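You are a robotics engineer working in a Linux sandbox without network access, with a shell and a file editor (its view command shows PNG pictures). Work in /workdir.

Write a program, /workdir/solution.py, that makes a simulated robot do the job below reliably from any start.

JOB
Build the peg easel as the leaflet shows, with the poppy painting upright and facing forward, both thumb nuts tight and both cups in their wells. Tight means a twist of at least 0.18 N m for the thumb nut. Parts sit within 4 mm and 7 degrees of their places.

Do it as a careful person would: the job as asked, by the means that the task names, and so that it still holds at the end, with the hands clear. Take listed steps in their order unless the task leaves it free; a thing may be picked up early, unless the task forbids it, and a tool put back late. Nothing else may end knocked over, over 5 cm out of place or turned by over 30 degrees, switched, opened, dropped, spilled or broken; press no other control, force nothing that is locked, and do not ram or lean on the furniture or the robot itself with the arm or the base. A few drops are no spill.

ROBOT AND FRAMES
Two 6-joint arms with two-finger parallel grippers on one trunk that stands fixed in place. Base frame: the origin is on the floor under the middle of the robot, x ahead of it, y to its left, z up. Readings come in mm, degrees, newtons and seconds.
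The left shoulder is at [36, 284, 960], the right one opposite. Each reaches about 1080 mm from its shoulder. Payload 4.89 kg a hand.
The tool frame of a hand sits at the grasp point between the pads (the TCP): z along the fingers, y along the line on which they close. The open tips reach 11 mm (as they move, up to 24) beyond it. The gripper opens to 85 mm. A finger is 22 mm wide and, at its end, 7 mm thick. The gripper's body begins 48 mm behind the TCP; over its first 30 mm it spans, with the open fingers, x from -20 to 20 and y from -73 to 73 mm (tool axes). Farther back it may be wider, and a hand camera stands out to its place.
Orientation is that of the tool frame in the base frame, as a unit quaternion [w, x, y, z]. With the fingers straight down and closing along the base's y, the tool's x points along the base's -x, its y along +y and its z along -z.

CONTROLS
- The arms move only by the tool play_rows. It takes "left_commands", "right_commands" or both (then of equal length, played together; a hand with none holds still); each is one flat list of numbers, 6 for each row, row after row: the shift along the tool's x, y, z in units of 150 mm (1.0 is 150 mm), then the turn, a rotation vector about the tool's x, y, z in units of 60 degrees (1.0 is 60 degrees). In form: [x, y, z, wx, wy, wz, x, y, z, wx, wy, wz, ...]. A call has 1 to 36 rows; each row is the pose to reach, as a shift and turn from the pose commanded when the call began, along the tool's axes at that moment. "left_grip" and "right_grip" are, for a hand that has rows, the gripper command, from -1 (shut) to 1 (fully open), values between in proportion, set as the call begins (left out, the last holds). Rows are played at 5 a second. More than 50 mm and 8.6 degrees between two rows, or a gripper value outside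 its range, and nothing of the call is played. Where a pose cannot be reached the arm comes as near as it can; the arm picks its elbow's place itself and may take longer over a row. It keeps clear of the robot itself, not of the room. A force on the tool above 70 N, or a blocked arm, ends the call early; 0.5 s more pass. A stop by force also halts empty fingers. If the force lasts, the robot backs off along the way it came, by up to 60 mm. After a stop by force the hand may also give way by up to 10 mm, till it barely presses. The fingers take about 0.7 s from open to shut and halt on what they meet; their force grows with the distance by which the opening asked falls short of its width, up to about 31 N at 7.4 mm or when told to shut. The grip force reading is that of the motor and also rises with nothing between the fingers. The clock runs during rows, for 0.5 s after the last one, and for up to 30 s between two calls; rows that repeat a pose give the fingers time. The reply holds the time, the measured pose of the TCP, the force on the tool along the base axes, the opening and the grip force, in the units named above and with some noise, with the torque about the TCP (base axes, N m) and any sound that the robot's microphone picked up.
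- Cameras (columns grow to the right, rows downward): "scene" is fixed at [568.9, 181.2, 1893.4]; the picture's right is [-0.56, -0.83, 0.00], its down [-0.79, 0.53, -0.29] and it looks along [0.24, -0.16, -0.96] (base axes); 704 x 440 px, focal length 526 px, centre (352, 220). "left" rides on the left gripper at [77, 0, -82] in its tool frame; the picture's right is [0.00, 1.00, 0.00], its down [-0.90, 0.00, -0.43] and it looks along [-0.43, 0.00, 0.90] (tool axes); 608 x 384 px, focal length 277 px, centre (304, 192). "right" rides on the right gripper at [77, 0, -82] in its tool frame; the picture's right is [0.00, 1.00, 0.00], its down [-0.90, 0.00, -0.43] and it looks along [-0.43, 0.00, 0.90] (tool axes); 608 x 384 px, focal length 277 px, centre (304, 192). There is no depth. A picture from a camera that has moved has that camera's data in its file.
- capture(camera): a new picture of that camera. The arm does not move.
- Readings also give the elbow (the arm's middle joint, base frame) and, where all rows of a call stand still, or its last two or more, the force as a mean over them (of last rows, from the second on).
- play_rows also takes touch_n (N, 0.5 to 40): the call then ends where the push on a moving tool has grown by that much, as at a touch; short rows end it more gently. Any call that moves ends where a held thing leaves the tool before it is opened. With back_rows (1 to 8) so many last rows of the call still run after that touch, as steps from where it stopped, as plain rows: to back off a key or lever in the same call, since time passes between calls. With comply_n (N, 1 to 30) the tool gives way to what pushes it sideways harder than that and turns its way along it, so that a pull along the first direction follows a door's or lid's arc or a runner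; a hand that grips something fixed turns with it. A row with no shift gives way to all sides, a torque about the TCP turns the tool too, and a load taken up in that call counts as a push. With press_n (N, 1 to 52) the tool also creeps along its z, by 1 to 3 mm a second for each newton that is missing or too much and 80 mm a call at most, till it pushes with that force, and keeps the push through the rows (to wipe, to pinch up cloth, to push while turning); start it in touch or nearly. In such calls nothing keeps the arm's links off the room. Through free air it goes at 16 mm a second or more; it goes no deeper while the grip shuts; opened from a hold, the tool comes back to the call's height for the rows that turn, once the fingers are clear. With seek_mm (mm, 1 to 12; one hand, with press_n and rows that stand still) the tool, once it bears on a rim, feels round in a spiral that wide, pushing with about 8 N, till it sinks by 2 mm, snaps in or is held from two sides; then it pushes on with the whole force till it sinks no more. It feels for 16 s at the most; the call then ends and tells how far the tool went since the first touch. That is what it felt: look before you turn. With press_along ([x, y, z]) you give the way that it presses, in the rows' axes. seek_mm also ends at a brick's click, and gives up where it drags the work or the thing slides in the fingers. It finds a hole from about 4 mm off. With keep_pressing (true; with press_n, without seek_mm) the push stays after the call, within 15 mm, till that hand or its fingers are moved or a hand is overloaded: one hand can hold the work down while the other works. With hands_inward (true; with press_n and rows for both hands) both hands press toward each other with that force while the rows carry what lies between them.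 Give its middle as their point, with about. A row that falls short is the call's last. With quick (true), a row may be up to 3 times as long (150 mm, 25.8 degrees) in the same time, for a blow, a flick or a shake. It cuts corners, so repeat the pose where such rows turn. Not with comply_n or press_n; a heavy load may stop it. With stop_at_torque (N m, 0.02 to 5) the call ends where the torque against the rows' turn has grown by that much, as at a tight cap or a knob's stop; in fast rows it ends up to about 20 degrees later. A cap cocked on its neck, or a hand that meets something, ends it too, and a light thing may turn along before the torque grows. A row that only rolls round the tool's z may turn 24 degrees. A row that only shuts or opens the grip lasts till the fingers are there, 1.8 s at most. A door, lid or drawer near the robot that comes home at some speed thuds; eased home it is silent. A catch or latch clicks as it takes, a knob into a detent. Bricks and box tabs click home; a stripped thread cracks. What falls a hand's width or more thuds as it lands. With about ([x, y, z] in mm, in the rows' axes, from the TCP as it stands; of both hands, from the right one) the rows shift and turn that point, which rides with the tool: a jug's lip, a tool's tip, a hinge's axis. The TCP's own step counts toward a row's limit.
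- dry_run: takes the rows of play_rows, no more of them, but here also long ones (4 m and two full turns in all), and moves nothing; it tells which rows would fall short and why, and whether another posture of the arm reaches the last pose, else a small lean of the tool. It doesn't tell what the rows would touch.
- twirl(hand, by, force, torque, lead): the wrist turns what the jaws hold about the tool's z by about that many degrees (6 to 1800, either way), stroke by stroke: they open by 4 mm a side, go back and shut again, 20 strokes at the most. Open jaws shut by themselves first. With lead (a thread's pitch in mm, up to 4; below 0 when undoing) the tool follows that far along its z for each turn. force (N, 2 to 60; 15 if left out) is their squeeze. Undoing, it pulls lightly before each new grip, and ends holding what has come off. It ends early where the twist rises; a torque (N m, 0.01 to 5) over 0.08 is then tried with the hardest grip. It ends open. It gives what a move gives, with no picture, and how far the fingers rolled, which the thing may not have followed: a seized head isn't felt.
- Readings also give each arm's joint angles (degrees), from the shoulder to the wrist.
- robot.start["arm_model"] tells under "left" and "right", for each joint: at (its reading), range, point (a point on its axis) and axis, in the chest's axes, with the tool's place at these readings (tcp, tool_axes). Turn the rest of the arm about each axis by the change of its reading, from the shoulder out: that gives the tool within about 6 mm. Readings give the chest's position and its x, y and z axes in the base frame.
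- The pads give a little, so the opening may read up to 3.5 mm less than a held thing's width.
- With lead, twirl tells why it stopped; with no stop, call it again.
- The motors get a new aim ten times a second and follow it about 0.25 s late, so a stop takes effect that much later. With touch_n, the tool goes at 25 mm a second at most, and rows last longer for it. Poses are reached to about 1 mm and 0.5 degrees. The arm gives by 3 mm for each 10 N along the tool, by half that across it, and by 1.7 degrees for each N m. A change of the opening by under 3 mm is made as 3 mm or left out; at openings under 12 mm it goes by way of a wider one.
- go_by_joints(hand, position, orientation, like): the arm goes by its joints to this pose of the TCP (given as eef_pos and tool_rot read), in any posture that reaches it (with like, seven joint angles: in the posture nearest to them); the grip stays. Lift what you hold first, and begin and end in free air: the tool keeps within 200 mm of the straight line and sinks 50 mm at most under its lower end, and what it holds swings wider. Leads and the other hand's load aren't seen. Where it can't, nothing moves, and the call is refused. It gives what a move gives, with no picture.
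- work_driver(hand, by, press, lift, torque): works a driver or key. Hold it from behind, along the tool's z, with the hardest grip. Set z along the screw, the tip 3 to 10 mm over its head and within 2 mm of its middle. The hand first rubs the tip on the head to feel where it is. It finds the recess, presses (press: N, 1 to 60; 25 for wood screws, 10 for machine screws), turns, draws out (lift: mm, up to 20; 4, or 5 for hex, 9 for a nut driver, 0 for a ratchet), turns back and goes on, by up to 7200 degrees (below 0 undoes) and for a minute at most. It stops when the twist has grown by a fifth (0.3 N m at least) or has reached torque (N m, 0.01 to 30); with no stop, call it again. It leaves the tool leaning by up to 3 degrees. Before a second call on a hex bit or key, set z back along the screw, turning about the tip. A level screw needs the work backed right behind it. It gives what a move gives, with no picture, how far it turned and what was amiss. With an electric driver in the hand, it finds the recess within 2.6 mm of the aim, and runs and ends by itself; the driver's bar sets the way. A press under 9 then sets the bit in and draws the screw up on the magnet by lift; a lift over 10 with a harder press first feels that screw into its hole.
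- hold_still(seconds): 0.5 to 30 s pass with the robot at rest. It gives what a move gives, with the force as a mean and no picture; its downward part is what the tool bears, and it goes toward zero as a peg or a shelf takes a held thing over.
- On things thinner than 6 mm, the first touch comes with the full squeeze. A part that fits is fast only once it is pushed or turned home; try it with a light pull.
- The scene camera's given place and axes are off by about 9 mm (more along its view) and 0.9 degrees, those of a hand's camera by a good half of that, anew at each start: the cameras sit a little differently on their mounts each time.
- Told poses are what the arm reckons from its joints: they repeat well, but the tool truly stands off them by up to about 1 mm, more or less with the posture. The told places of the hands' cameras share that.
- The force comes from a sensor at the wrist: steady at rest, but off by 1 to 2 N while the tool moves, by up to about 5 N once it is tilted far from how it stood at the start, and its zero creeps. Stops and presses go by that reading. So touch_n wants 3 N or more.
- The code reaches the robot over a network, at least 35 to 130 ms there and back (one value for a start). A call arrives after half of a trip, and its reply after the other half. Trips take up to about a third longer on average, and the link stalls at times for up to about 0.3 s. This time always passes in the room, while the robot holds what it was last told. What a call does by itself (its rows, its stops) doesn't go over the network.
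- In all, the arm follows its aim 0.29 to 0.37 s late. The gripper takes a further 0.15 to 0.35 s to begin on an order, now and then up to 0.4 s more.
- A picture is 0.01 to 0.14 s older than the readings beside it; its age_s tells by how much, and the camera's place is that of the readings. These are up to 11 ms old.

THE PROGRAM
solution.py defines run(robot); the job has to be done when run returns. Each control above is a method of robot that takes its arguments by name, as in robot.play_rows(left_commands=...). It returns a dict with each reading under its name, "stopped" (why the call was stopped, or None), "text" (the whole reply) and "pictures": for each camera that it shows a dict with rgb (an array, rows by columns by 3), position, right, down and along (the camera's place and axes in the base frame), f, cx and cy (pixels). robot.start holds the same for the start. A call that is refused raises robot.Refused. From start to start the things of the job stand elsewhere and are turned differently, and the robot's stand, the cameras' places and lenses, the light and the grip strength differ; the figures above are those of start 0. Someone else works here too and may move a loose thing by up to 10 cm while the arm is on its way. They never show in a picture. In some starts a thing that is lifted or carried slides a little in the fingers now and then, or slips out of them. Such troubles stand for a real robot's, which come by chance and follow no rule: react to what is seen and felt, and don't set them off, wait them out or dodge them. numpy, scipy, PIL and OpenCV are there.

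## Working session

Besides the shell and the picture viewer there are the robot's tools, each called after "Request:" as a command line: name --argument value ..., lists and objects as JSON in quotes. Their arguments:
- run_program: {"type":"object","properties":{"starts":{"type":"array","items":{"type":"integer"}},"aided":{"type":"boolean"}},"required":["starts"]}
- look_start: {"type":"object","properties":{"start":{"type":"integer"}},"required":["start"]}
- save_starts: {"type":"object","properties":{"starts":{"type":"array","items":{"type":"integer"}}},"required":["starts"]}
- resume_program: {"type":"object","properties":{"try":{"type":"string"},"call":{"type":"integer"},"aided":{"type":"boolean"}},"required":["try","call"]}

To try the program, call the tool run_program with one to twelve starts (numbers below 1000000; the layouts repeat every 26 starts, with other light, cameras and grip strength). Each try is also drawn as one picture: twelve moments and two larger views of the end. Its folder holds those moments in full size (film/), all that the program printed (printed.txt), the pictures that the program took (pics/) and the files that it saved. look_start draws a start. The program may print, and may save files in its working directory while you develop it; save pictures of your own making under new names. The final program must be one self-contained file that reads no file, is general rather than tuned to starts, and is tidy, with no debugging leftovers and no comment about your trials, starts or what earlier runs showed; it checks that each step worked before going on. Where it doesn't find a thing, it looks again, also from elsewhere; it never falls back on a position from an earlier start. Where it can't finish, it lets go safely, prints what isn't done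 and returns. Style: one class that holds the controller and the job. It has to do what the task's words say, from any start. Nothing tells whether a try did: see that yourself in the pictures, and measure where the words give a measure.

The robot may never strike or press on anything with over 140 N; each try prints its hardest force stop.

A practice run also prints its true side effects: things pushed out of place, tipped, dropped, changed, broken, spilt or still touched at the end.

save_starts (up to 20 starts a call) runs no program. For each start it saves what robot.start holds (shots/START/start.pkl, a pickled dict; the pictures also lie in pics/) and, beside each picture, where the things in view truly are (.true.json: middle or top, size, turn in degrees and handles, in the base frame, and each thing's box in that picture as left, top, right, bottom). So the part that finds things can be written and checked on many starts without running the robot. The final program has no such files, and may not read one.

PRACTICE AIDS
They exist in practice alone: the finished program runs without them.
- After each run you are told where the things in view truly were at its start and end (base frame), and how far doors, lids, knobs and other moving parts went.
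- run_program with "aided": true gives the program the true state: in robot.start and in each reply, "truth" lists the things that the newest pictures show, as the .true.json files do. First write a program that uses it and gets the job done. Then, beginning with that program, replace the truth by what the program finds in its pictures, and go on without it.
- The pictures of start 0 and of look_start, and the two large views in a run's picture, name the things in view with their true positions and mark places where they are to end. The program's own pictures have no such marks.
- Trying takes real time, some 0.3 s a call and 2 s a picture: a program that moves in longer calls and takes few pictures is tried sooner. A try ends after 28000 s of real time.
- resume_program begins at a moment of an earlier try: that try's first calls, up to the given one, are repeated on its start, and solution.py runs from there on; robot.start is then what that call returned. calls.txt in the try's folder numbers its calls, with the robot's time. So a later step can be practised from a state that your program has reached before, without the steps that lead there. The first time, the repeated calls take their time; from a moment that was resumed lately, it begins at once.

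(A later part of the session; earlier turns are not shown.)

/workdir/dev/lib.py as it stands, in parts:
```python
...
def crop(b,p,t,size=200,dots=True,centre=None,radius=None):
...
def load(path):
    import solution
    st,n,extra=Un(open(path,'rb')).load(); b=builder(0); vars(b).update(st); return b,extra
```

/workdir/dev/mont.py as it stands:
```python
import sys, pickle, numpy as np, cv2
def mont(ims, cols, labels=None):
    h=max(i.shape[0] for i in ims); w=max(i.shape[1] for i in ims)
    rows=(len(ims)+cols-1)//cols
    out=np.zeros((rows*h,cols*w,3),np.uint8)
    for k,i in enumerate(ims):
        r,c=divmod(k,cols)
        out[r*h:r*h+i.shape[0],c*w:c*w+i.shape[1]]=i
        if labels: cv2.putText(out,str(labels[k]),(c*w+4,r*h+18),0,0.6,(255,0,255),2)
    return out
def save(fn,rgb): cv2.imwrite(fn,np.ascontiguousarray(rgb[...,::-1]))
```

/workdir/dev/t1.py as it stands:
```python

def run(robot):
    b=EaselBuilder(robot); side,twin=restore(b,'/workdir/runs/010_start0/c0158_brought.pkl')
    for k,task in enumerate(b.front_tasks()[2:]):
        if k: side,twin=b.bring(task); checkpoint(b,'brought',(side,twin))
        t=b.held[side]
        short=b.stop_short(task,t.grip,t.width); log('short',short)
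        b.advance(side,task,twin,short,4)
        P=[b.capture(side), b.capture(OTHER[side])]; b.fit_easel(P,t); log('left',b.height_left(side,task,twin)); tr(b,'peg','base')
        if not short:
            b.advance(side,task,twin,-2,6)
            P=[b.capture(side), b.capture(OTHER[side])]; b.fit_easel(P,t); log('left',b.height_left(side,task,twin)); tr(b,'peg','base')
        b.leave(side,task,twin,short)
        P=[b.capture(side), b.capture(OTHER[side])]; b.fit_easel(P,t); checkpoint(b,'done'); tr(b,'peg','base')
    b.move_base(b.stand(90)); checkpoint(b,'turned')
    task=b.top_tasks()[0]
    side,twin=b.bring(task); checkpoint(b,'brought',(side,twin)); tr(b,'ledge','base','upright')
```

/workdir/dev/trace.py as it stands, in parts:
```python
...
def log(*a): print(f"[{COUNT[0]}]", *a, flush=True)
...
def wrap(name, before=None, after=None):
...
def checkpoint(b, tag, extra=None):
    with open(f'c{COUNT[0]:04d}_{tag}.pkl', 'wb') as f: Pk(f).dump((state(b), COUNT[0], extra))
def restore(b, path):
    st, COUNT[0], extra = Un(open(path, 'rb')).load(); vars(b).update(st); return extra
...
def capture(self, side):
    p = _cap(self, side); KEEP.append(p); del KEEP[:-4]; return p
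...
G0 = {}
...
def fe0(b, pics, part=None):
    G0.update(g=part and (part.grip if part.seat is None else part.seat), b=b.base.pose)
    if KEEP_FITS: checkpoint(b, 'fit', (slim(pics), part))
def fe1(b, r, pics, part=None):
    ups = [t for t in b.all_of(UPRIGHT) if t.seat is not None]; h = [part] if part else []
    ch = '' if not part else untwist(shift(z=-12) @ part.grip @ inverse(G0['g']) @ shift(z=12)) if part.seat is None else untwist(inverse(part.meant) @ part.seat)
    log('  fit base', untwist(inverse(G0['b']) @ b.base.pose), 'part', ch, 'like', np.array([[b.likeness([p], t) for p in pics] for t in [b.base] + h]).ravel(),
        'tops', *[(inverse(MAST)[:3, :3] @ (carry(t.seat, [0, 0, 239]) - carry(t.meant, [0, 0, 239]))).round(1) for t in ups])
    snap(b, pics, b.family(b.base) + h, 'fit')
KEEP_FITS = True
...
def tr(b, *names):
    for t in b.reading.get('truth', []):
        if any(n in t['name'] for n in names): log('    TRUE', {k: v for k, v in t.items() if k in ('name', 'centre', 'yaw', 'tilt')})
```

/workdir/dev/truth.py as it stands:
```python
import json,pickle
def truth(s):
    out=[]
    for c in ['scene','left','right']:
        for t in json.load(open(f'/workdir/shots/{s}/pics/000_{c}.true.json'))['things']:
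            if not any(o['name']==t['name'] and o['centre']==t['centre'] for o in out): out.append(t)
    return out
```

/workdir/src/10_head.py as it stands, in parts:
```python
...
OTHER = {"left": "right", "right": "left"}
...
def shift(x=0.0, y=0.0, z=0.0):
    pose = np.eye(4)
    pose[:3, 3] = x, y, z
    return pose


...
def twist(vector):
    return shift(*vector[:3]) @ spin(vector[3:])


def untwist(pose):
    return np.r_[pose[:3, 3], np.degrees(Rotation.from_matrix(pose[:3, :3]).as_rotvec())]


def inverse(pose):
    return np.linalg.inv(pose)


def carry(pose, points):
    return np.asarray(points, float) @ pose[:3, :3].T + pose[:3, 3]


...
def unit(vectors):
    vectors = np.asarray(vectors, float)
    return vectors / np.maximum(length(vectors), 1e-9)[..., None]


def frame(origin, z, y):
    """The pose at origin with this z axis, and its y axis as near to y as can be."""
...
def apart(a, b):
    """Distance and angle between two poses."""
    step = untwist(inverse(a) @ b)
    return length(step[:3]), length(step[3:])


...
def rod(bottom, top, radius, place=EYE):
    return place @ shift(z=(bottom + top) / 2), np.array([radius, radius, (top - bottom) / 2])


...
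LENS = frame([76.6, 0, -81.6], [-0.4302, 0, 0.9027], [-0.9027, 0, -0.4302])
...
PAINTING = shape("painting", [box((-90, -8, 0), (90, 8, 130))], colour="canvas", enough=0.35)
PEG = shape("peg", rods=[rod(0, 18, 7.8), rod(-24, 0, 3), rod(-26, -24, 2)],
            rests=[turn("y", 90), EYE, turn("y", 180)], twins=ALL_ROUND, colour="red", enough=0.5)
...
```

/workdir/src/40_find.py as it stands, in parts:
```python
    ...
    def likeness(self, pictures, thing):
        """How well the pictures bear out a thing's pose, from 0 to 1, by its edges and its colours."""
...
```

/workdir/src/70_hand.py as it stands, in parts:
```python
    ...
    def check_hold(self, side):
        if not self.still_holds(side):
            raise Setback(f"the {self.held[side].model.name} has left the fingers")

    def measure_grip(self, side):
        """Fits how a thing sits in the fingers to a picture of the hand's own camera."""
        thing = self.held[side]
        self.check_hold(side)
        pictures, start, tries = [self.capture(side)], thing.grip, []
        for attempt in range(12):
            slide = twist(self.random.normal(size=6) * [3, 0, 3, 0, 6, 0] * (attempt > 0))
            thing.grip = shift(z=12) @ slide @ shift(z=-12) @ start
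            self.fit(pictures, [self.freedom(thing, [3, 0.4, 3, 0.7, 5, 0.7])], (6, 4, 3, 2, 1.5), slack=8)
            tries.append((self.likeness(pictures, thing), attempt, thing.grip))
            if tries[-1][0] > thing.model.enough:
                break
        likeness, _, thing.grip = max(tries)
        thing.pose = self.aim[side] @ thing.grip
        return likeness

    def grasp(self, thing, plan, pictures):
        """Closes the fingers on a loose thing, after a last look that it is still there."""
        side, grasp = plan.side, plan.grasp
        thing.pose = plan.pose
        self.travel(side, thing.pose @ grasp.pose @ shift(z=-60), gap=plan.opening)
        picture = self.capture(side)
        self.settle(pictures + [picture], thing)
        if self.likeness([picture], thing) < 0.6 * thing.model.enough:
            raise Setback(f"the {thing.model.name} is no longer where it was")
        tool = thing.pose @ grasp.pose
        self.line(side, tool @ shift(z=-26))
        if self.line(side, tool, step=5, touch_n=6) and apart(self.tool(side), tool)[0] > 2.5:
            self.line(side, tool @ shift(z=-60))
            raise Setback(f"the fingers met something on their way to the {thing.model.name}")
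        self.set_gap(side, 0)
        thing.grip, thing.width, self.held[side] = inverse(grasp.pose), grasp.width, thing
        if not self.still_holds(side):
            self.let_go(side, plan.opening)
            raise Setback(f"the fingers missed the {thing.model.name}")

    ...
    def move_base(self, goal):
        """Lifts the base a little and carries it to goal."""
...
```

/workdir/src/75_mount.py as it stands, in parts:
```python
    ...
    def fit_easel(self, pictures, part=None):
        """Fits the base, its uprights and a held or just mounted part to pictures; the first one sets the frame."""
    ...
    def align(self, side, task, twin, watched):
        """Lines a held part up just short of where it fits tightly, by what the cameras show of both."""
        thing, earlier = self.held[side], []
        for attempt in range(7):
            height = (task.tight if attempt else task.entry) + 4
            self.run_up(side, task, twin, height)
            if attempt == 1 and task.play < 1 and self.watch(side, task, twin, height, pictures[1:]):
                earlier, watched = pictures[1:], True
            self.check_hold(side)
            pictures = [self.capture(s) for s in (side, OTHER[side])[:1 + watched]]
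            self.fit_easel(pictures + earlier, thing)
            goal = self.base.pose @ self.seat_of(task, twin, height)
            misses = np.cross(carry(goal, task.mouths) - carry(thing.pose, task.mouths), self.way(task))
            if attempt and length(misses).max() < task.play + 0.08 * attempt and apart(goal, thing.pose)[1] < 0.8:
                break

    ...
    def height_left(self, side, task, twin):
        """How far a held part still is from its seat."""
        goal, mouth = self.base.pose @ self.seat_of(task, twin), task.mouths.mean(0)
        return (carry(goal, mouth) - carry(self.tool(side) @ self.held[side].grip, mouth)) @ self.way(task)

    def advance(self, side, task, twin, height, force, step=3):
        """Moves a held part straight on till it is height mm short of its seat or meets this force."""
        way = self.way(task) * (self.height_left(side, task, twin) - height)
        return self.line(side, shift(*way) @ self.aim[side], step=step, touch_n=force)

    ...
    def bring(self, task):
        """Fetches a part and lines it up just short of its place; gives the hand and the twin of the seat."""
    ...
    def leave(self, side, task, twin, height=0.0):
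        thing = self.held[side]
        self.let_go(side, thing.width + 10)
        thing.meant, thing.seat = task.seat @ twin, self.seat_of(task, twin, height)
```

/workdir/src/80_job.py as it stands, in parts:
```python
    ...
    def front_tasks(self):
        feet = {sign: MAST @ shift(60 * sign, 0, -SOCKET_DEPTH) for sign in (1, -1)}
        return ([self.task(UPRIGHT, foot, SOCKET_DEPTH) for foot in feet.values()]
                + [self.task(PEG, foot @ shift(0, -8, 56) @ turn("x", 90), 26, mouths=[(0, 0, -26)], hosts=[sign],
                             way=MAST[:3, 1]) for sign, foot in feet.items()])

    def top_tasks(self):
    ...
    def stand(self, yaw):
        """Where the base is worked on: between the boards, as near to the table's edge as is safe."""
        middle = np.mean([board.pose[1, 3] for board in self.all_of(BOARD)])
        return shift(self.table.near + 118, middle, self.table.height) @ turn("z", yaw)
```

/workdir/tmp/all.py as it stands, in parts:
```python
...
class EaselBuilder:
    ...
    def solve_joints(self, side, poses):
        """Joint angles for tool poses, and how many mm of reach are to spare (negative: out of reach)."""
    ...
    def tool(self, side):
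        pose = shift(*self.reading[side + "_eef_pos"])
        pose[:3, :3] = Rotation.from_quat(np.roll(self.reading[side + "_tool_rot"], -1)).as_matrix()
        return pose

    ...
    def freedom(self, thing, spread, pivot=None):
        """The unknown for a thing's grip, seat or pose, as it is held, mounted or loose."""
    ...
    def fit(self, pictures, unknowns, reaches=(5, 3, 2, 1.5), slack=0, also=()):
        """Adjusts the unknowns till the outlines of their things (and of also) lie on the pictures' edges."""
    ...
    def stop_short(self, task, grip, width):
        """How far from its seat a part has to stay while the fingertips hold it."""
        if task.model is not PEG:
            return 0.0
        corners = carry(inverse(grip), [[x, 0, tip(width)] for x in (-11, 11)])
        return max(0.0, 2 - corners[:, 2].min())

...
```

```bash
cd /workdir && cut -c1-280 runs/011_start0/printed.txt | head -40; ls runs/011_start0
```

```text
[158] short 0.0
[159]     l  {'touch_n': 4} pos [763.5 -84.7 822.2] F [ 0.2  1.2 -0.5] T [ 0.06 -0.01 -0.12] gap 15.8 
[159]   left 0.5
[161]   fit base [ 0.38  0.12  0.15 -0.28 -0.1   0.25] part [-0.16  0.12  0.06 -0.32 -0.82 -0.  ] like [0.88 0.88 0.71 0.4 ] tops [-3.3  1.9  0.4] [-0.2 -0.7 -0. ]
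[161] left 0.9925683447497785
[161]     TRUE {'name': 'easel base', 'centre': [780.0, -25.0, 770.0], 'yaw': -90.0, 'tilt': 0}
[161]     TRUE {'name': 'easel peg', 'centre': [795.0, -85.0, 815.0], 'yaw': -116.0, 'tilt': 79}
[161]     TRUE {'name': 'easel peg', 'centre': [819.0, 416.0, 748.0], 'yaw': 96.0, 'tilt': 90}
[162]     l  {'touch_n': 6} pos [766.1 -84.7 822.1] F [-0.6  0.2  1.2] T [ 0.04 -0.11 -0.15] gap 15.8 
[162]   left -1.6
[164]   fit base [ 0.11  2.33 -0.02 -0.01 -0.04  0.51] part [-0.07  0.11  0.12  0.15  0.21  0.  ] like [0.89 0.87 0.71 0.4 ] tops [-3.5  2.3  0.4] [-0.  -0.8 -0. ]
[164] left 1.108713402231927
[164]     TRUE {'name': 'easel base', 'centre': [783.0, -25.0, 770.0], 'yaw': -90.0, 'tilt': 0}
[164]     TRUE {'name': 'easel peg', 'centre': [798.0, -85.0, 815.0], 'yaw': -116.0, 'tilt': 79}
[164]     TRUE {'name': 'easel peg', 'centre': [819.0, 416.0, 748.0], 'yaw': 96.0, 'tilt': 90}
[168]   fit base [-0.29  0.45 -0.09  0.29  0.01 -0.08] part [-0.42 -0.73 -0.04  0.17 -1.02  0.  ] like [0.85 0.89 0.7  0.55] tops [-1.9  2.5  0.4] [ 0.1 -0.3 -0. ]
[168]     TRUE {'name': 'easel base', 'centre': [783.0, -25.0, 770.0], 'yaw': -90.0, 'tilt': 0}
[168]     TRUE {'name': 'easel peg', 'centre': [798.0, -85.0, 815.0], 'yaw': -119.0, 'tilt': 81}
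[168]     TRUE {'name': 'easel peg', 'centre': [819.0, 416.0, 748.0], 'yaw': 96.0, 'tilt': 90}
[176] inspect left peg [819.67 415.36 748.28] yaw -84.3 tilt 90.0 like 0.76 3
[176] grasp left peg cost 9.0 open 30 tip [-4.09  0.    3.5 ] z [-0.98  0.   -0.17] x [ 0.17  0.   -0.98] 
[182]     l  {'touch_n': 6} pos [831.8 414.2 768.5] F [ 0.6 -0.3  1.4] T [-0.01  0.06 -0.01] gap 30.4 
[183]     l  {'left_grip': -1.0} pos [831.8 414.2 768.5] F [ 0.6 -0.3  1.3] T [0.01 0.07 0.  ] gap 15.8 
[185]   grip like 0.78 change [-3.08 -0.04  5.55  0.04  1.98 -0.14]
[194]   grip like 0.7 change [ 0.61  0.01  0.58  0.01 -3.44 -0.11]
[198]   fit base [ 0.06 -0.46  0.5  -0.2   0.06 -0.05] part [ 1.87  0.05 -1.15 -0.04 -2.99 -0.  ] like [0.85 0.82 0.7  0.21] tops [-0.3  0.1  0.2] [ 1.5  0.2 -0. ]
[203]   fit base [0.27 0.   0.08 0.05 0.02 0.01] part [ 0.3   0.02 -0.12 -0.01 -0.59  0.  ] like [0.85 0.88 0.82 0.7  0.13 0.22] tops [-1.2  0.3  0.2] [ 0.8  0.6 -0. ]
[203]   aligned [-0.18  0.02 -0.1  -0.12  0.36 -0.25]
[203] short 9.927932858896868
[204]     l  {'touch_n': 4} pos [779.2  51.6 837.3] F [-2.  -1.   0.5] T [ 0.01 -0.02 -0.02] gap 15.8 
[204]   left 10.3
[206]   fit base [-0.95 -3.65 -0.39  0.21 -0.17 -2.12] part [-2.85  0.07  1.23 -0.03  6.57 -0.08] like [0.27 0.17 0.6  0.14] tops [ 0.3  0.4 -0. ] [ 3.4  0.6 -0. ]
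[206] left 9.881161968438324
[206]     TRUE {'name': 'easel base', 'centre': [796.0, -24.0, 770.0], 'yaw': -94.0, 'tilt': 0}
[206]     TRUE {'name': 'easel peg', 'centre': [807.0, -85.0, 815.0], 'yaw': -123.0, 'tilt': 81}
[206]     TRUE {'name': 'easel peg', 'centre': [790.0, 38.0, 821.0], 'yaw': 70.0, 'tilt': 82}
[210]   fit base [-1.19  0.45 -0.37  0.09 -0.13 -1.11] part [ 0.61  0.48 11.26  0.18  0.3  -0.09] like [0.25 0.2  0.01 0.03] tops [ 2.4 -1.7 -0. ] [ 0.6  0.6 -0. ]
[210]     TRUE {'name': 'easel base', 'centre': [796.0, -24.0, 770.0], 'yaw': -94.0, 'tilt': 0}
[210]     TRUE {'name': 'easel peg', 'centre': [807.0, -85.0, 815.0], 'yaw': -123.0, 'tilt': 81}
[210]     TRUE {'name': 'easel peg', 'centre': [759.0, 53.0, 757.0], 'yaw': -167.0, 'tilt': 116}
c0161_fit.pkl
c0164_fit.pkl
c0168_done.pkl
c0168_fit.pkl
c0198_fit.pkl
c0203_brought.pkl
c0203_fit.pkl
c0206_fit.pkl
c0210_done.pkl
c0210_fit.pkl
calls.txt
film
film.png
o0161_fit.jpg
o0164_fit.jpg
o0168_fit.jpg
o0176_inspect_peg.jpg
o0185_grip.jpg
o0194_grip.jpg
o0198_fit.jpg
o0203_fit.jpg
o0206_fit.jpg
o0210_fit.jpg
pics
printed.txt
solution.py
```

```bash
cd /workdir && cat > tmp/e.py <<'EOF'
exec(open('/workdir/dev/lib.py').read())
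b,(P,t)=load('runs/011_start0/c0203_fit.pkl')
b.fit_easel(P,t)
print(untwist(t.grip))
save('tmp/m.png',np.vstack([np.hstack([crop(b,p,t,500,dots=d,radius=45) for p in P]) for d in (0,1)]))
EOF
python3 tmp/e.py
```

```text
[   2.41    0.04   25.38 -142.71    0.29  109.42]
```

View /workdir/tmp/m.png

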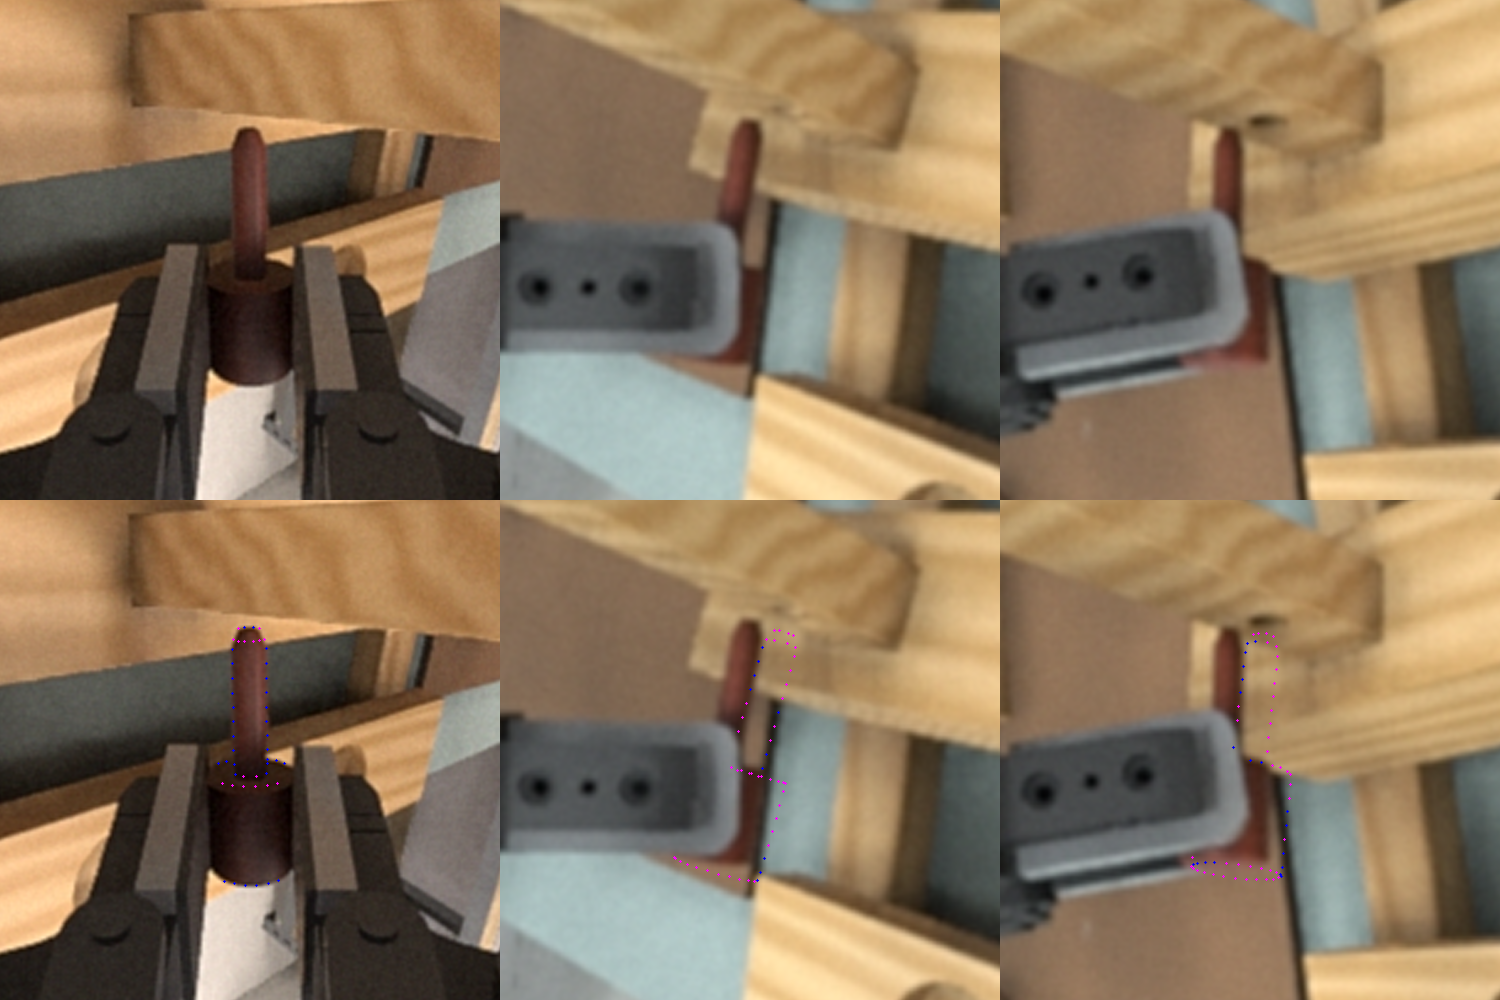

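```bash
cd /workdir && python3 - <<'EOF'
import sys; sys.path.insert(0,'dev')
from truth import truth
for t in truth(0): print(t)
EOF
cat > tmp/e.py <<'EOF'
exec(open('/workdir/dev/lib.py').read())
out=[]
for f in ('runs/011_start0/c0203_fit.pkl','runs/010_start0/c0158_fit.pkl'):
    b,(P,t)=load(f)
    if isinstance(t,str): t=b.held[t]
    if '203' in f:
        ray=unit(carry(t.grip,PEG.middle)-LENS[:3,3]); t.grip=shift(*-5.5*ray)@t.grip
    b.fit_easel(P,t)
    print(untwist(t.grip),[b.likeness([p],t) for p in P])
    row=[crop(b,p,t,600,dots=1,radius=30) for p in P]
    out.append(np.hstack((row+row)[:3]))
save('tmp/m.png',np.vstack(out))
EOF
python3 tmp/e.py
```

```text
{'name': 'easel base', 'centre': [813.0, -14.0, 770.0], 'size': [220.0, 205.0, 59.0], 'yaw': 0.0, 'tilt': 0, 'foot_top_z': [740.0, 799.0], 'box': [305, 173, 436, 302]}
{'name': 'easel upright', 'centre': [863.0, 205.0, 754.0], 'size': [20.0, 16.0, 270.0], 'yaw': -90.0, 'tilt': 90, 'foot_top_z': [746.0, 762.0], 'box': [239, 224, 309, 329]}
{'name': 'easel peg', 'centre': [776.0, 379.0, 762.0], 'size': [16.0, 16.0, 44.0], 'yaw': 1.0, 'tilt': 0, 'foot_top_z': [740.0, 784.0], 'box': [215, 350, 224, 358]}
{'name': 'dipper cup', 'centre': [703.0, 284.0, 759.0], 'size': [35.0, 35.0, 30.0], 'yaw': 102.0, 'tilt': 21, 'foot_top_z': [738.0, 781.0], 'box': [271, 349, 288, 369]}
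{'name': 'easel upright', 'centre': [863.0, 149.0, 754.0], 'size': [20.0, 16.0, 270.0], 'yaw': -90.0, 'tilt': 90, 'foot_top_z': [746.0, 762.0], 'box': [261, 211, 331, 314]}
{'name': 'easel peg', 'centre': [819.0, 416.0, 748.0], 'size': [16.0, 16.0, 44.0], 'yaw': 96.0, 'tilt': 90, 'foot_top_z': [738.0, 758.0], 'box': [188, 336, 204, 356]}
{'name': 'dipper cup', 'centre': [699.0, -348.0, 759.0], 'size': [35.0, 35.0, 30.0], 'yaw': 149.0, 'tilt': 19, 'foot_top_z': [737.0, 781.0], 'box': [509, 190, 529, 205]}
{'name': 'canvas ledge', 'centre': [861.0, -203.0, 760.0], 'size': [220.0, 54.0, 29.0], 'yaw': -1.0, 'tilt': 0, 'foot_top_z': [746.0, 775.0], 'box': [387, 130, 463, 222]}
{'name': 'poppy field painting', 'centre': [857.0, -387.0, 811.0], 'size': [180.0, 16.0, 130.0], 'yaw': 179.0, 'tilt': 0, 'foot_top_z': [746.0, 876.0], 'box': [463, 79, 531, 170]}
{'name': 'top canvas holder', 'centre': [904.0, -294.0, 757.0], 'size': [160.0, 54.0, 23.0], 'yaw': -1.0, 'tilt': 0, 'foot_top_z': [746.0, 769.0], 'box': [415, 108, 475, 176]}
{'name': 'head rail', 'centre': [900.0, 265.0, 754.0], 'size': [160.0, 24.0, 16.0], 'yaw': 0.0, 'tilt': 0, 'foot_top_z': [746.0, 762.0], 'box': [215, 242, 263, 309]}
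{'name': 'thumb nut', 'centre': [947.0, 404.0, 747.0], 'size': [26.0, 26.0, 14.0], 'yaw': 102.0, 'tilt': 0, 'foot_top_z': [740.0, 754.0], 'box': [166, 287, 179, 300]}
{'name': 'thumb nut', 'centre': [882.0, 384.0, 747.0], 'size': [26.0, 26.0, 14.0], 'yaw': 45.0, 'tilt': 3, 'foot_top_z': [739.0, 756.0], 'box': [189, 307, 202, 320]}
{'name': 'upright parts board', 'centre': [860.0, 245.0, 758.0], 'size': [260.0, 300.0, 36.0], 'yaw': -90.0, 'tilt': 0, 'foot_top_z': [740.0, 776.0], 'box': [170, 199, 345, 381]}
{'name': 'ledge parts board', 'centre': [859.0, -292.0, 753.0], 'size': [260.0, 300.0, 26.0], 'yaw': -91.0, 'tilt': 0, 'foot_top_z': [740.0, 766.0], 'box': [373, 82, 539, 241]}
[   3.77    0.12   22.03 -136.64    0.23  117.05] [np.float64(0.653611986153953), np.float64(0.41812612930794035), np.float64(0.3996435784444198)]
[   0.25   -0.24   27.77 -179.49    0.     -0.13] [np.float64(0.730853199967866), np.float64(0.46993995586626913)]
```

View /workdir/tmp/m.png

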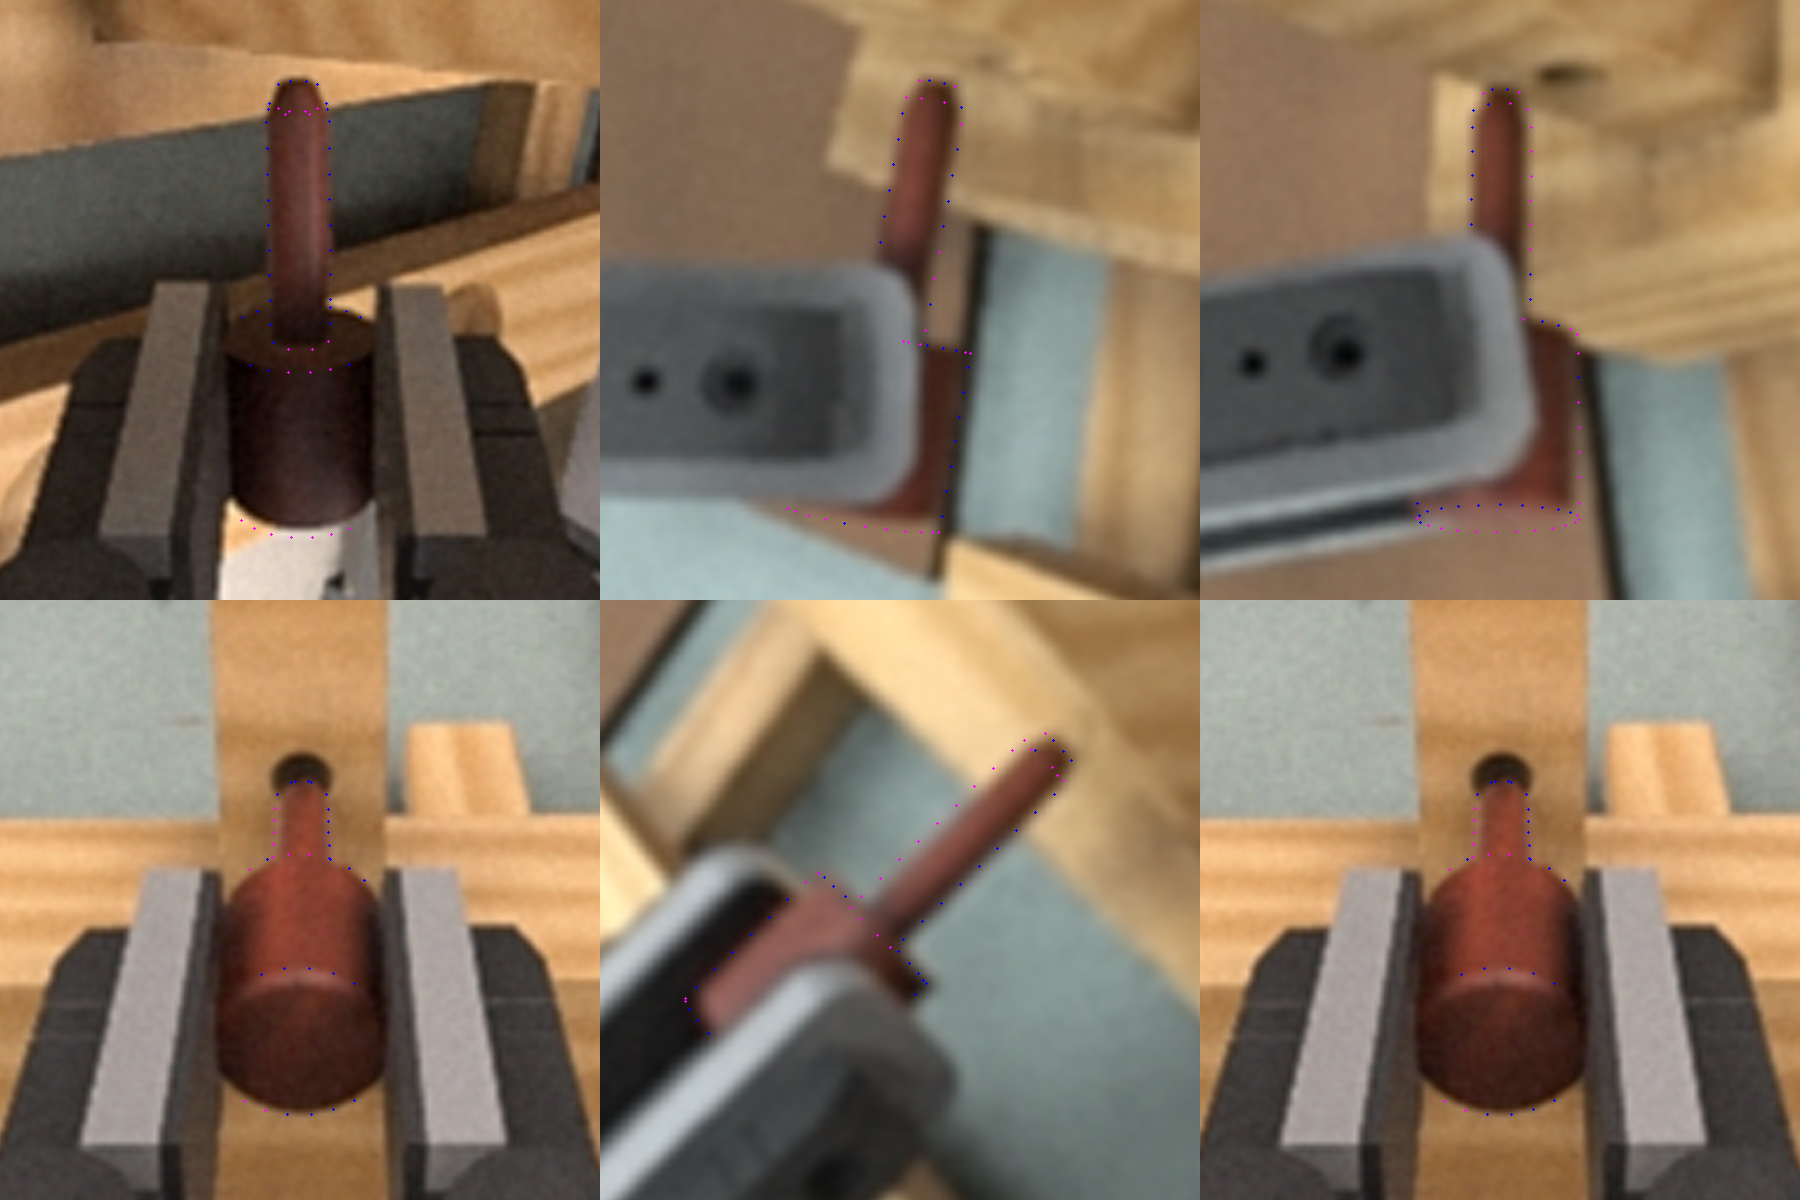

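```bash
cd /workdir && python3 - <<'EOF'
import re
s=open('src/10_head.py').read()
s=s.replace("rods=[rod(0, 18, 7.8), rod(-24, 0, 3), rod(-26, -24, 2)]","rods=[rod(0, 17.4, 7.7), rod(-23.5, 0, 2.7), rod(-26, -23.5, 1.7)]")
open('src/10_head.py','w').write(s)
s=open('src/70_hand.py').read()
a=s.index("    def measure_grip"); b=s.index("    def grasp(")
s=s[:a]+'''    def fit_grip(self, side, pictures):
        """Fits how a thing sits in the fingers. The hand's own picture, the first, hardly tells its depth."""
        thing = self.held[side]
        start, tries = thing.grip, []
        centre = np.array([0, 0, 12])
        ray = frame(centre, centre - LENS[:3, 3], [0, 1, 0])
        depths = (0, 3, -3, 6, -6) if len(pictures) > 1 else (0,)
        for attempt in range(len(depths) + 12):
            if attempt < len(depths):
                slide = shift(z=depths[attempt])
            elif max(tries)[0] < thing.model.enough:
                slide = twist(self.random.normal(size=6) * [4, 0, 3 * (len(pictures) > 1), 0, 8, 0])
            else:
                break
            thing.grip = ray @ slide @ inverse(ray) @ start
            depth = 2 if len(pictures) > 1 or not thing.model.round else 0.15
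            unknown = self.freedom(thing, [3, 0.4, depth, 0.7, 5 if depth > 1 else 1.5, 0.7], ray)
            self.fit(pictures, [unknown], (5, 3, 2, 1.5), slack=8 * (len(pictures) == 1))
            tries.append((self.likeness(pictures, thing), attempt, thing.grip))
        likeness, _, thing.grip = max(tries)
        thing.pose = self.aim[side] @ thing.grip
        return likeness

    def measure_grip(self, side):
        self.check_hold(side)
        return self.fit_grip(side, [self.capture(side)])

'''+s[b:]
open('src/70_hand.py','w').write(s)
s=open('src/75_mount.py').read()
s=s.replace('''            self.fit_easel(pictures + earlier, thing)
''','''            if attempt < 2:
                self.fit_easel(pictures + earlier)
                self.fit_grip(side, pictures + earlier)
            self.fit_easel(pictures + earlier, thing)
''')
open('src/75_mount.py','w').write(s)
s=open('dev/trace.py').read()
s+='''
wrap('fit_grip', before=lambda b, s, P: G0.update(g2=b.held[s].grip), after=lambda b, r, s, P: len(P) > 1 and log('  grip2', 'like', round(r, 2), 'change', untwist(shift(z=-12) @ b.held[s].grip @ inverse(G0['g2']) @ shift(z=12))))
def pl1(b, r, side, poses, gap=None, **k):
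    if not r and not k and apart(b.tool(side), b.aim[side])[0] > 3: log('  SHORT', side, b.aim[side][:3, 3], b.solve_joints(side, b.aim[side]), b.reading['text'][:900])
wrap('play', after=pl1)
'''
s=s.replace("def fe1(b, r, pics, part=None):\n","def fe1(b, r, pics, part=None):\n    if part is None and any(b.held.values()): return\n")
s=s.replace("if KEEP_FITS: checkpoint","if KEEP_FITS and (part or not any(b.held.values())): checkpoint")
open('dev/trace.py','w').write(s)
open('dev/t1.py','w').write('''
def look(b,side,task,twin,*n):
    P=[b.capture(side), b.capture(OTHER[side])]; b.fit_easel(P,b.held[side]); log('left',b.height_left(side,task,twin)); tr(b,*n)
def run(robot):
    b=EaselBuilder(robot); restore(b,'/workdir/runs/011_start0/c0168_done.pkl')
    task=b.front_tasks()[3]
    side,twin=b.bring(task); checkpoint(b,'brought',(side,twin))
    t=b.held[side]
    short=b.stop_short(task,t.grip,t.width); log('short',short)
    b.advance(side,task,twin,20,4); look(b,side,task,twin,'base')
    b.advance(side,task,twin,short,4); look(b,side,task,twin,'base')
    b.leave(side,task,twin,short)
    P=[b.capture(side), b.capture(OTHER[side])]; b.fit_easel(P,t); checkpoint(b,'done'); tr(b,'peg','base')
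    b.move_base(b.stand(90)); checkpoint(b,'turned')
    task=b.top_tasks()[0]
    side,twin=b.bring(task); checkpoint(b,'brought',(side,twin)); tr(b,'ledge','base','upright')
''')
EOF
cat > tmp/e.py <<'EOF'
exec(open('/workdir/dev/lib.py').read())
for f in ('runs/011_start0/c0198_fit.pkl','runs/011_start0/c0203_fit.pkl','runs/010_start0/c0150_fit.pkl'):
    b,(P,t)=load(f)
    if isinstance(t,str): t=b.held[t]
    t0=time.time(); print(untwist(t.grip)); b.fit_easel(P); print(b.fit_grip('left',P)); b.fit_easel(P,t)
    print(untwist(t.grip),[b.likeness([p],t) for p in P],time.time()-t0)
EOF
python3 tmp/e.py; dev/build.sh dev/trace.py dev/t1.py
```

```text
[   1.14   -0.05   26.59 -139.19    0.24  113.81]
0.6254314915446277
[   4.16    0.03   21.41 -138.13    0.04  115.39] [np.float64(0.6546056223596564), np.float64(0.4872022254075988)] 0.48244261741638184
[   2.25    0.01   25.48 -142.13    0.28  110.15]
0.6077363016891548
[   4.08    0.12   21.72  137.18    0.09 -116.3 ] [np.float64(0.6783970594439753), np.float64(0.48547415214139755), np.float64(0.4808971546738787)] 0.6987452507019043
[  -1.98   -0.11   30.9  -179.15    0.02    0.51]
0.7059763873658722
[   0.27    0.08   27.66 -179.68    0.03    1.29] [np.float64(0.8187853304261112), np.float64(0.528203295660798)] 0.4412825107574463
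1647 solution.py
```

Request:
resume_program --try "011_start0" --call 10 --aided true

```text
start 0: the program crashed; ended at 25 s after 2 calls; force stops 0; side effects: none; picture: runs/012_start0/film.png
truly, at the start (base frame, mm): easel base middle [813.0, -14.0, 770.0], turned 0.0 degrees; easel upright middle [863.0, 205.0, 754.0], turned -90.0 degrees; easel peg middle [776.0, 379.0, 762.0], turned 1.0 degrees; dipper cup middle [703.0, 284.0, 759.0], turned 102.0 degrees; easel upright middle [863.0, 149.0, 754.0], turned -90.0 degrees; easel peg middle [819.0, 416.0, 748.0], turned 96.0 degrees; dipper cup middle [699.0, -348.0, 759.0], turned 149.0 degrees; canvas ledge middle [861.0, -203.0, 760.0], turned -1.0 degrees; poppy field painting middle [857.0, -387.0, 811.0], turned 179.0 degrees; top canvas holder middle [904.0, -294.0, 757.0], turned -1.0 degrees; head rail middle [900.0, 265.0, 754.0], turned 0.0 degrees; thumb nut middle [947.0, 404.0, 747.0], turned 102.0 degrees; thumb nut middle [882.0, 384.0, 747.0], turned 45.0 degrees; upright parts board middle [860.0, 245.0, 758.0], turned -90.0 degrees; ledge parts board middle [859.0, -292.0, 753.0], turned -91.0 degrees
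truly, at the end (base frame, mm): easel base middle [813.0, -14.0, 770.0], turned 0.0 degrees; easel upright middle [863.0, 205.0, 754.0], turned -90.0 degrees; easel peg middle [776.0, 379.0, 762.0], turned 1.0 degrees; dipper cup middle [703.0, 284.0, 759.0], turned 102.0 degrees; easel upright middle [863.0, 149.0, 754.0], turned -90.0 degrees; easel peg middle [819.0, 416.0, 748.0], turned 96.0 degrees; dipper cup middle [699.0, -348.0, 759.0], turned 149.0 degrees; canvas ledge middle [861.0, -203.0, 760.0], turned -1.0 degrees; poppy field painting middle [857.0, -387.0, 811.0], turned 179.0 degrees; top canvas holder middle [904.0, -294.0, 757.0], turned -1.0 degrees; head rail middle [900.0, 265.0, 754.0], turned 0.0 degrees; thumb nut middle [947.0, 404.0, 747.0], turned 102.0 degrees; thumb nut middle [882.0, 384.0, 747.0], turned 45.0 degrees; upright parts board middle [860.0, 245.0, 758.0], turned -90.0 degrees; peg easel leaflet middle [1165.0, 324.0, 873.0], turned -91.0 degrees
  105.78,  188.35,  119.24, -146.6 ]), array(320.36)) t: 25.3
left_eef_pos: [938.7, 109.7, 955.6]
left_tool_rot: [-0.074, 0.773, -0.628, 0.053]
left_force: [0.1, -0.1, 0.1]
left_torque: [0.05, 0.03, 0.0]
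left_finger_gap: 85.1
left_gripper_force: 0.2
left_joint angles: [12.4, 74.0, 0.0, 1.1, 84.3, 94.8, 113.8]
left_elbow: [458.1, 325.0, 1077.0]
left hand out of reach, approached as far as the arm can: row 5 (row 5: joint 3 at its end (1 is at the shoulder); short by 6.0 mm and 0.0 degrees)
right_eef_pos: [499.4, -469.7, 1039.7]
right_tool_rot: [0.001, 0.0, 1.0, 0.001]
right_force: [-0.4, 0.6, -0.5]
right_torque: [-0.07, -0.08, 0.01]
right_finger_gap: 85.1
right_gripper_force: 0.2
right_joint angles: [-24.1, -7.9, 0.0, 112.5, 104.7, 89.9, -24.1]
right_elbow: [9.8, -390.0, 1381.0]
left joints allow a turn about the tool's z of: [280.0, -60.0]
chest position: [-0.2, -0.3, 959.9]
chest axes: [[1.0, -0.0001, 0.0], [0.0001, 1.0, 0.0001], [0.0, -0.
[170] SETBACK in travel : the left hand fell short of its goal
Traceback (most recent call last):
  File "solution.py", line 1638, in run
    side,twin=b.bring(task); checkpoint(b,'brought',(side,twin))
              ~~~~~~~^^^^^^
  File "solution.py", line 1567, in g
    try: r = f(self, *a, **k)
             ~^^^^^^^^^^^^^^^
  File "solution.py", line 1491, in bring
    side = self.fetch(task)
  File "solution.py", line 1567, in g
    try: r = f(self, *a, **k)
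             ~^^^^^^^^^^^^^^^
  File "solution.py", line 1399, in fetch
    pictures = self.inspect(thing, plan.side if plan else "left" if self.middle(thing)[1] > 0 else "right")
  File "solution.py", line 1567, in g
    try: r = f(self, *a, **k)
             ~^^^^^^^^^^^^^^^
  File "solution.py", line 1140, in inspect
    pictures = self.look_at(side, carry(thing.pose, model.cloud[::3]), 165 + 0.7 * model.radius,
  File "solution.py", line 1093, in look_at
    self.travel(side, pose, gap=85)
    ~~~~~~~~~~~^^^^^^^^^^^^^^^^^^^^
  File "solution.py", line 1567, in g
    try: r = f(self, *a, **k)
             ~^^^^^^^^^^^^^^^
  File "solution.py", line 603, in travel
    raise Setback(f"the {side} hand fell short of its goal")
<run_path>.Setback: the left hand fell short of its goal
```

Request:
resume_program --try "011_start0" --call 168 --aided true

```text
start 0: the program ran to its end; ended at 501 s after 115 calls; force stops 0; side effects: ez ledge is still touched; picture: runs/013_start0/film.png
truly, at the start (base frame, mm): easel base middle [813.0, -14.0, 770.0], turned 0.0 degrees; easel upright middle [863.0, 205.0, 754.0], turned -90.0 degrees; easel peg middle [776.0, 379.0, 762.0], turned 1.0 degrees; dipper cup middle [703.0, 284.0, 759.0], turned 102.0 degrees; easel upright middle [863.0, 149.0, 754.0], turned -90.0 degrees; easel peg middle [819.0, 416.0, 748.0], turned 96.0 degrees; dipper cup middle [699.0, -348.0, 759.0], turned 149.0 degrees; canvas ledge middle [861.0, -203.0, 760.0], turned -1.0 degrees; poppy field painting middle [857.0, -387.0, 811.0], turned 179.0 degrees; top canvas holder middle [904.0, -294.0, 757.0], turned -1.0 degrees; head rail middle [900.0, 265.0, 754.0], turned 0.0 degrees; thumb nut middle [947.0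, 404.0, 747.0], turned 102.0 degrees; thumb nut middle [882.0, 384.0, 747.0], turned 45.0 degrees; upright parts board middle [860.0, 245.0, 758.0], turned -90.0 degrees; ledge parts board middle [859.0, -292.0, 753.0], turned -91.0 degrees
truly, at the end (base frame, mm): easel base middle [780.0, -20.0, 770.0], turned 90.0 degrees; easel upright middle [744.0, 40.0, 892.0], turned 90.0 degrees; easel peg middle [765.0, 41.0, 815.0], turned 61.0 degrees; dipper cup middle [703.0, 284.0, 759.0], turned 102.0 degrees; easel upright middle [744.0, -80.0, 892.0], turned 90.0 degrees; easel peg middle [768.0, -80.0, 816.0], turned -117.0 degrees; dipper cup middle [699.0, -348.0, 759.0], turned 149.0 degrees; canvas ledge middle [729.0, -20.0, 1013.0], turned 90.0 degrees; poppy field painting middle [857.0, -387.0, 811.0], turned 179.0 degrees; top canvas holder middle [904.0, -294.0, 757.0], turned -1.0 degrees; head rail middle [900.0, 265.0, 754.0], turned 0.0 degrees; thumb nut middle [947.0, 404.0, 747.0], turned 102.0 degrees; thumb nut middle [882.0, 384.0, 747.0], turned 45.0 degrees; ledge parts board middle [859.0, -292.0, 753.0], turned -91.0 degrees; upright parts board middle [860.0, 245.0, 758.0], turned -90.0 degrees
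HORT left [ 735.71   91.12 1085.67] (array([  -1.65,   33.65,   68.85,   79.54,   27.85, -115.6 ]), array(139.84)) t: 466.9
left_eef_pos: [730.9, 89.2, 1083.9]
left_tool_rot: [0.347, 0.651, 0.543, -0.402]
left_force: [1.0, -1.1, -1.7]
left_mean force: [0.95, -1.21, -1.64]
left_torque: [-0.08, 0.1, -0.13]
left_finger_gap: 85.1
left_gripper_force: 0.0
left_joint angles: [-1.5, 32.6, 0.0, 71.0, 82.4, 28.0, -114.7]
left_elbow: [288.9, 419.1, 1318.0]
right_eef_pos: [760.7, -200.6, 811.8]
right_tool_rot: [0.257, 0.011, 0.966, 0.006]
right_force: [0.3, -0.1, -2.2]
right_mean force: [0.17, -0.08, -1.88]
right_torque: [0.05, 0.2, -0.01]
right_finger_gap: 54.1
right_gripper_force: 30.7
right_joint angles: [8.1, 40.8, 0.0, 101.3, 171.6, 93.6, 8.4]
right_elbow: [333.9, -373.8, 1282.0]
left joints allow a turn about the tool's z of: [60.0, -290.0]
chest position: [-0.2, -0.2, 959.9]
chest axes: [[1.0, 0.0, -0.0001], [0.0, 1.0, 0.0], [0.0001, 0.0, 1.0]]
[264]   grip like 0.86 change [-0.09  0.03  0.05  0.32  0.08 -0.2 ]
[268]   grip2 like 0.77 change [-0.01  0.06  0.1  -0.17 -0.06  0.16]
[268]   fit base [ 0.28 -0.18 -0.44 -0.05 -0.01 -0.01] part [ 0.37  0.03 -0.38  0.15  0.09 -0.09] like [0.92 0.   0.83 0.8 ] tops [ 1.2 -0.2 -0.1] [ 1.2 -0.  -0.3]
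[275]   grip2 like 0.66 change [-0.01  0.15  0.06  0.16 -0.03 -0.04]
[275]   fit base [-0.05  0.04  0.15 -0.03  0.04 -0.  ] part [ 1.14  0.21 -1.34 -0.19  0.04  0.21] like [0.92 0.96 0.   0.49 0.93 0.79] tops [-1.5 -0.  -0.1] [-0.2 -0.2 -0.2]
[279]   fit base [-0.33  0.22  0.14  0.05 -0.01 -0.02] part [ 0.26  0.07 -0.4  -0.07 -0.04  0.02] like [0.92 0.96 0.   0.26 0.93 0.79] tops [-1.7  0.   0.1] [-0.4  0.  -0.1]
[283]   fit base [ 0.24 -0.06  0.09 -0.04 -0.    0.02] part [-0.16 -0.04  0.35  0.1   0.13  0.  ] like [0.92 0.96 0.   0.48 0.95 0.79] tops [-1.5 -0.1 -0.3] [-0.3 -0.3  0.3]
[283]   aligned [-0.04  0.27 -0.26  0.04  0.49 -0.  ]
[283]     TRUE {'name': 'easel base', 'centre': [780.0, -20.0, 770.0], 'yaw': 90.0, 'tilt': 0}
[283]     TRUE {'name': 'easel upright', 'centre': [744.0, 40.0, 892.0], 'yaw': 90.0, 'tilt': 12}
[283]     TRUE {'name': 'easel upright', 'centre': [744.0, -80.0, 892.0], 'yaw': 90.0, 'tilt': 12}
[283]     TRUE {'name': 'canvas ledge', 'centre': [730.0, -20.0, 1013.0], 'yaw': 90.0, 'tilt': 12}
[283]     TRUE {'name': 'ledge parts board', 'centre': [859.0, -292.0, 753.0], 'yaw': -91.0, 'tilt': 0}
[283]     TRUE {'name': 'upright parts board', 'centre': [860.0, 245.0, 758.0], 'yaw': -90.0, 'tilt': 0}
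```

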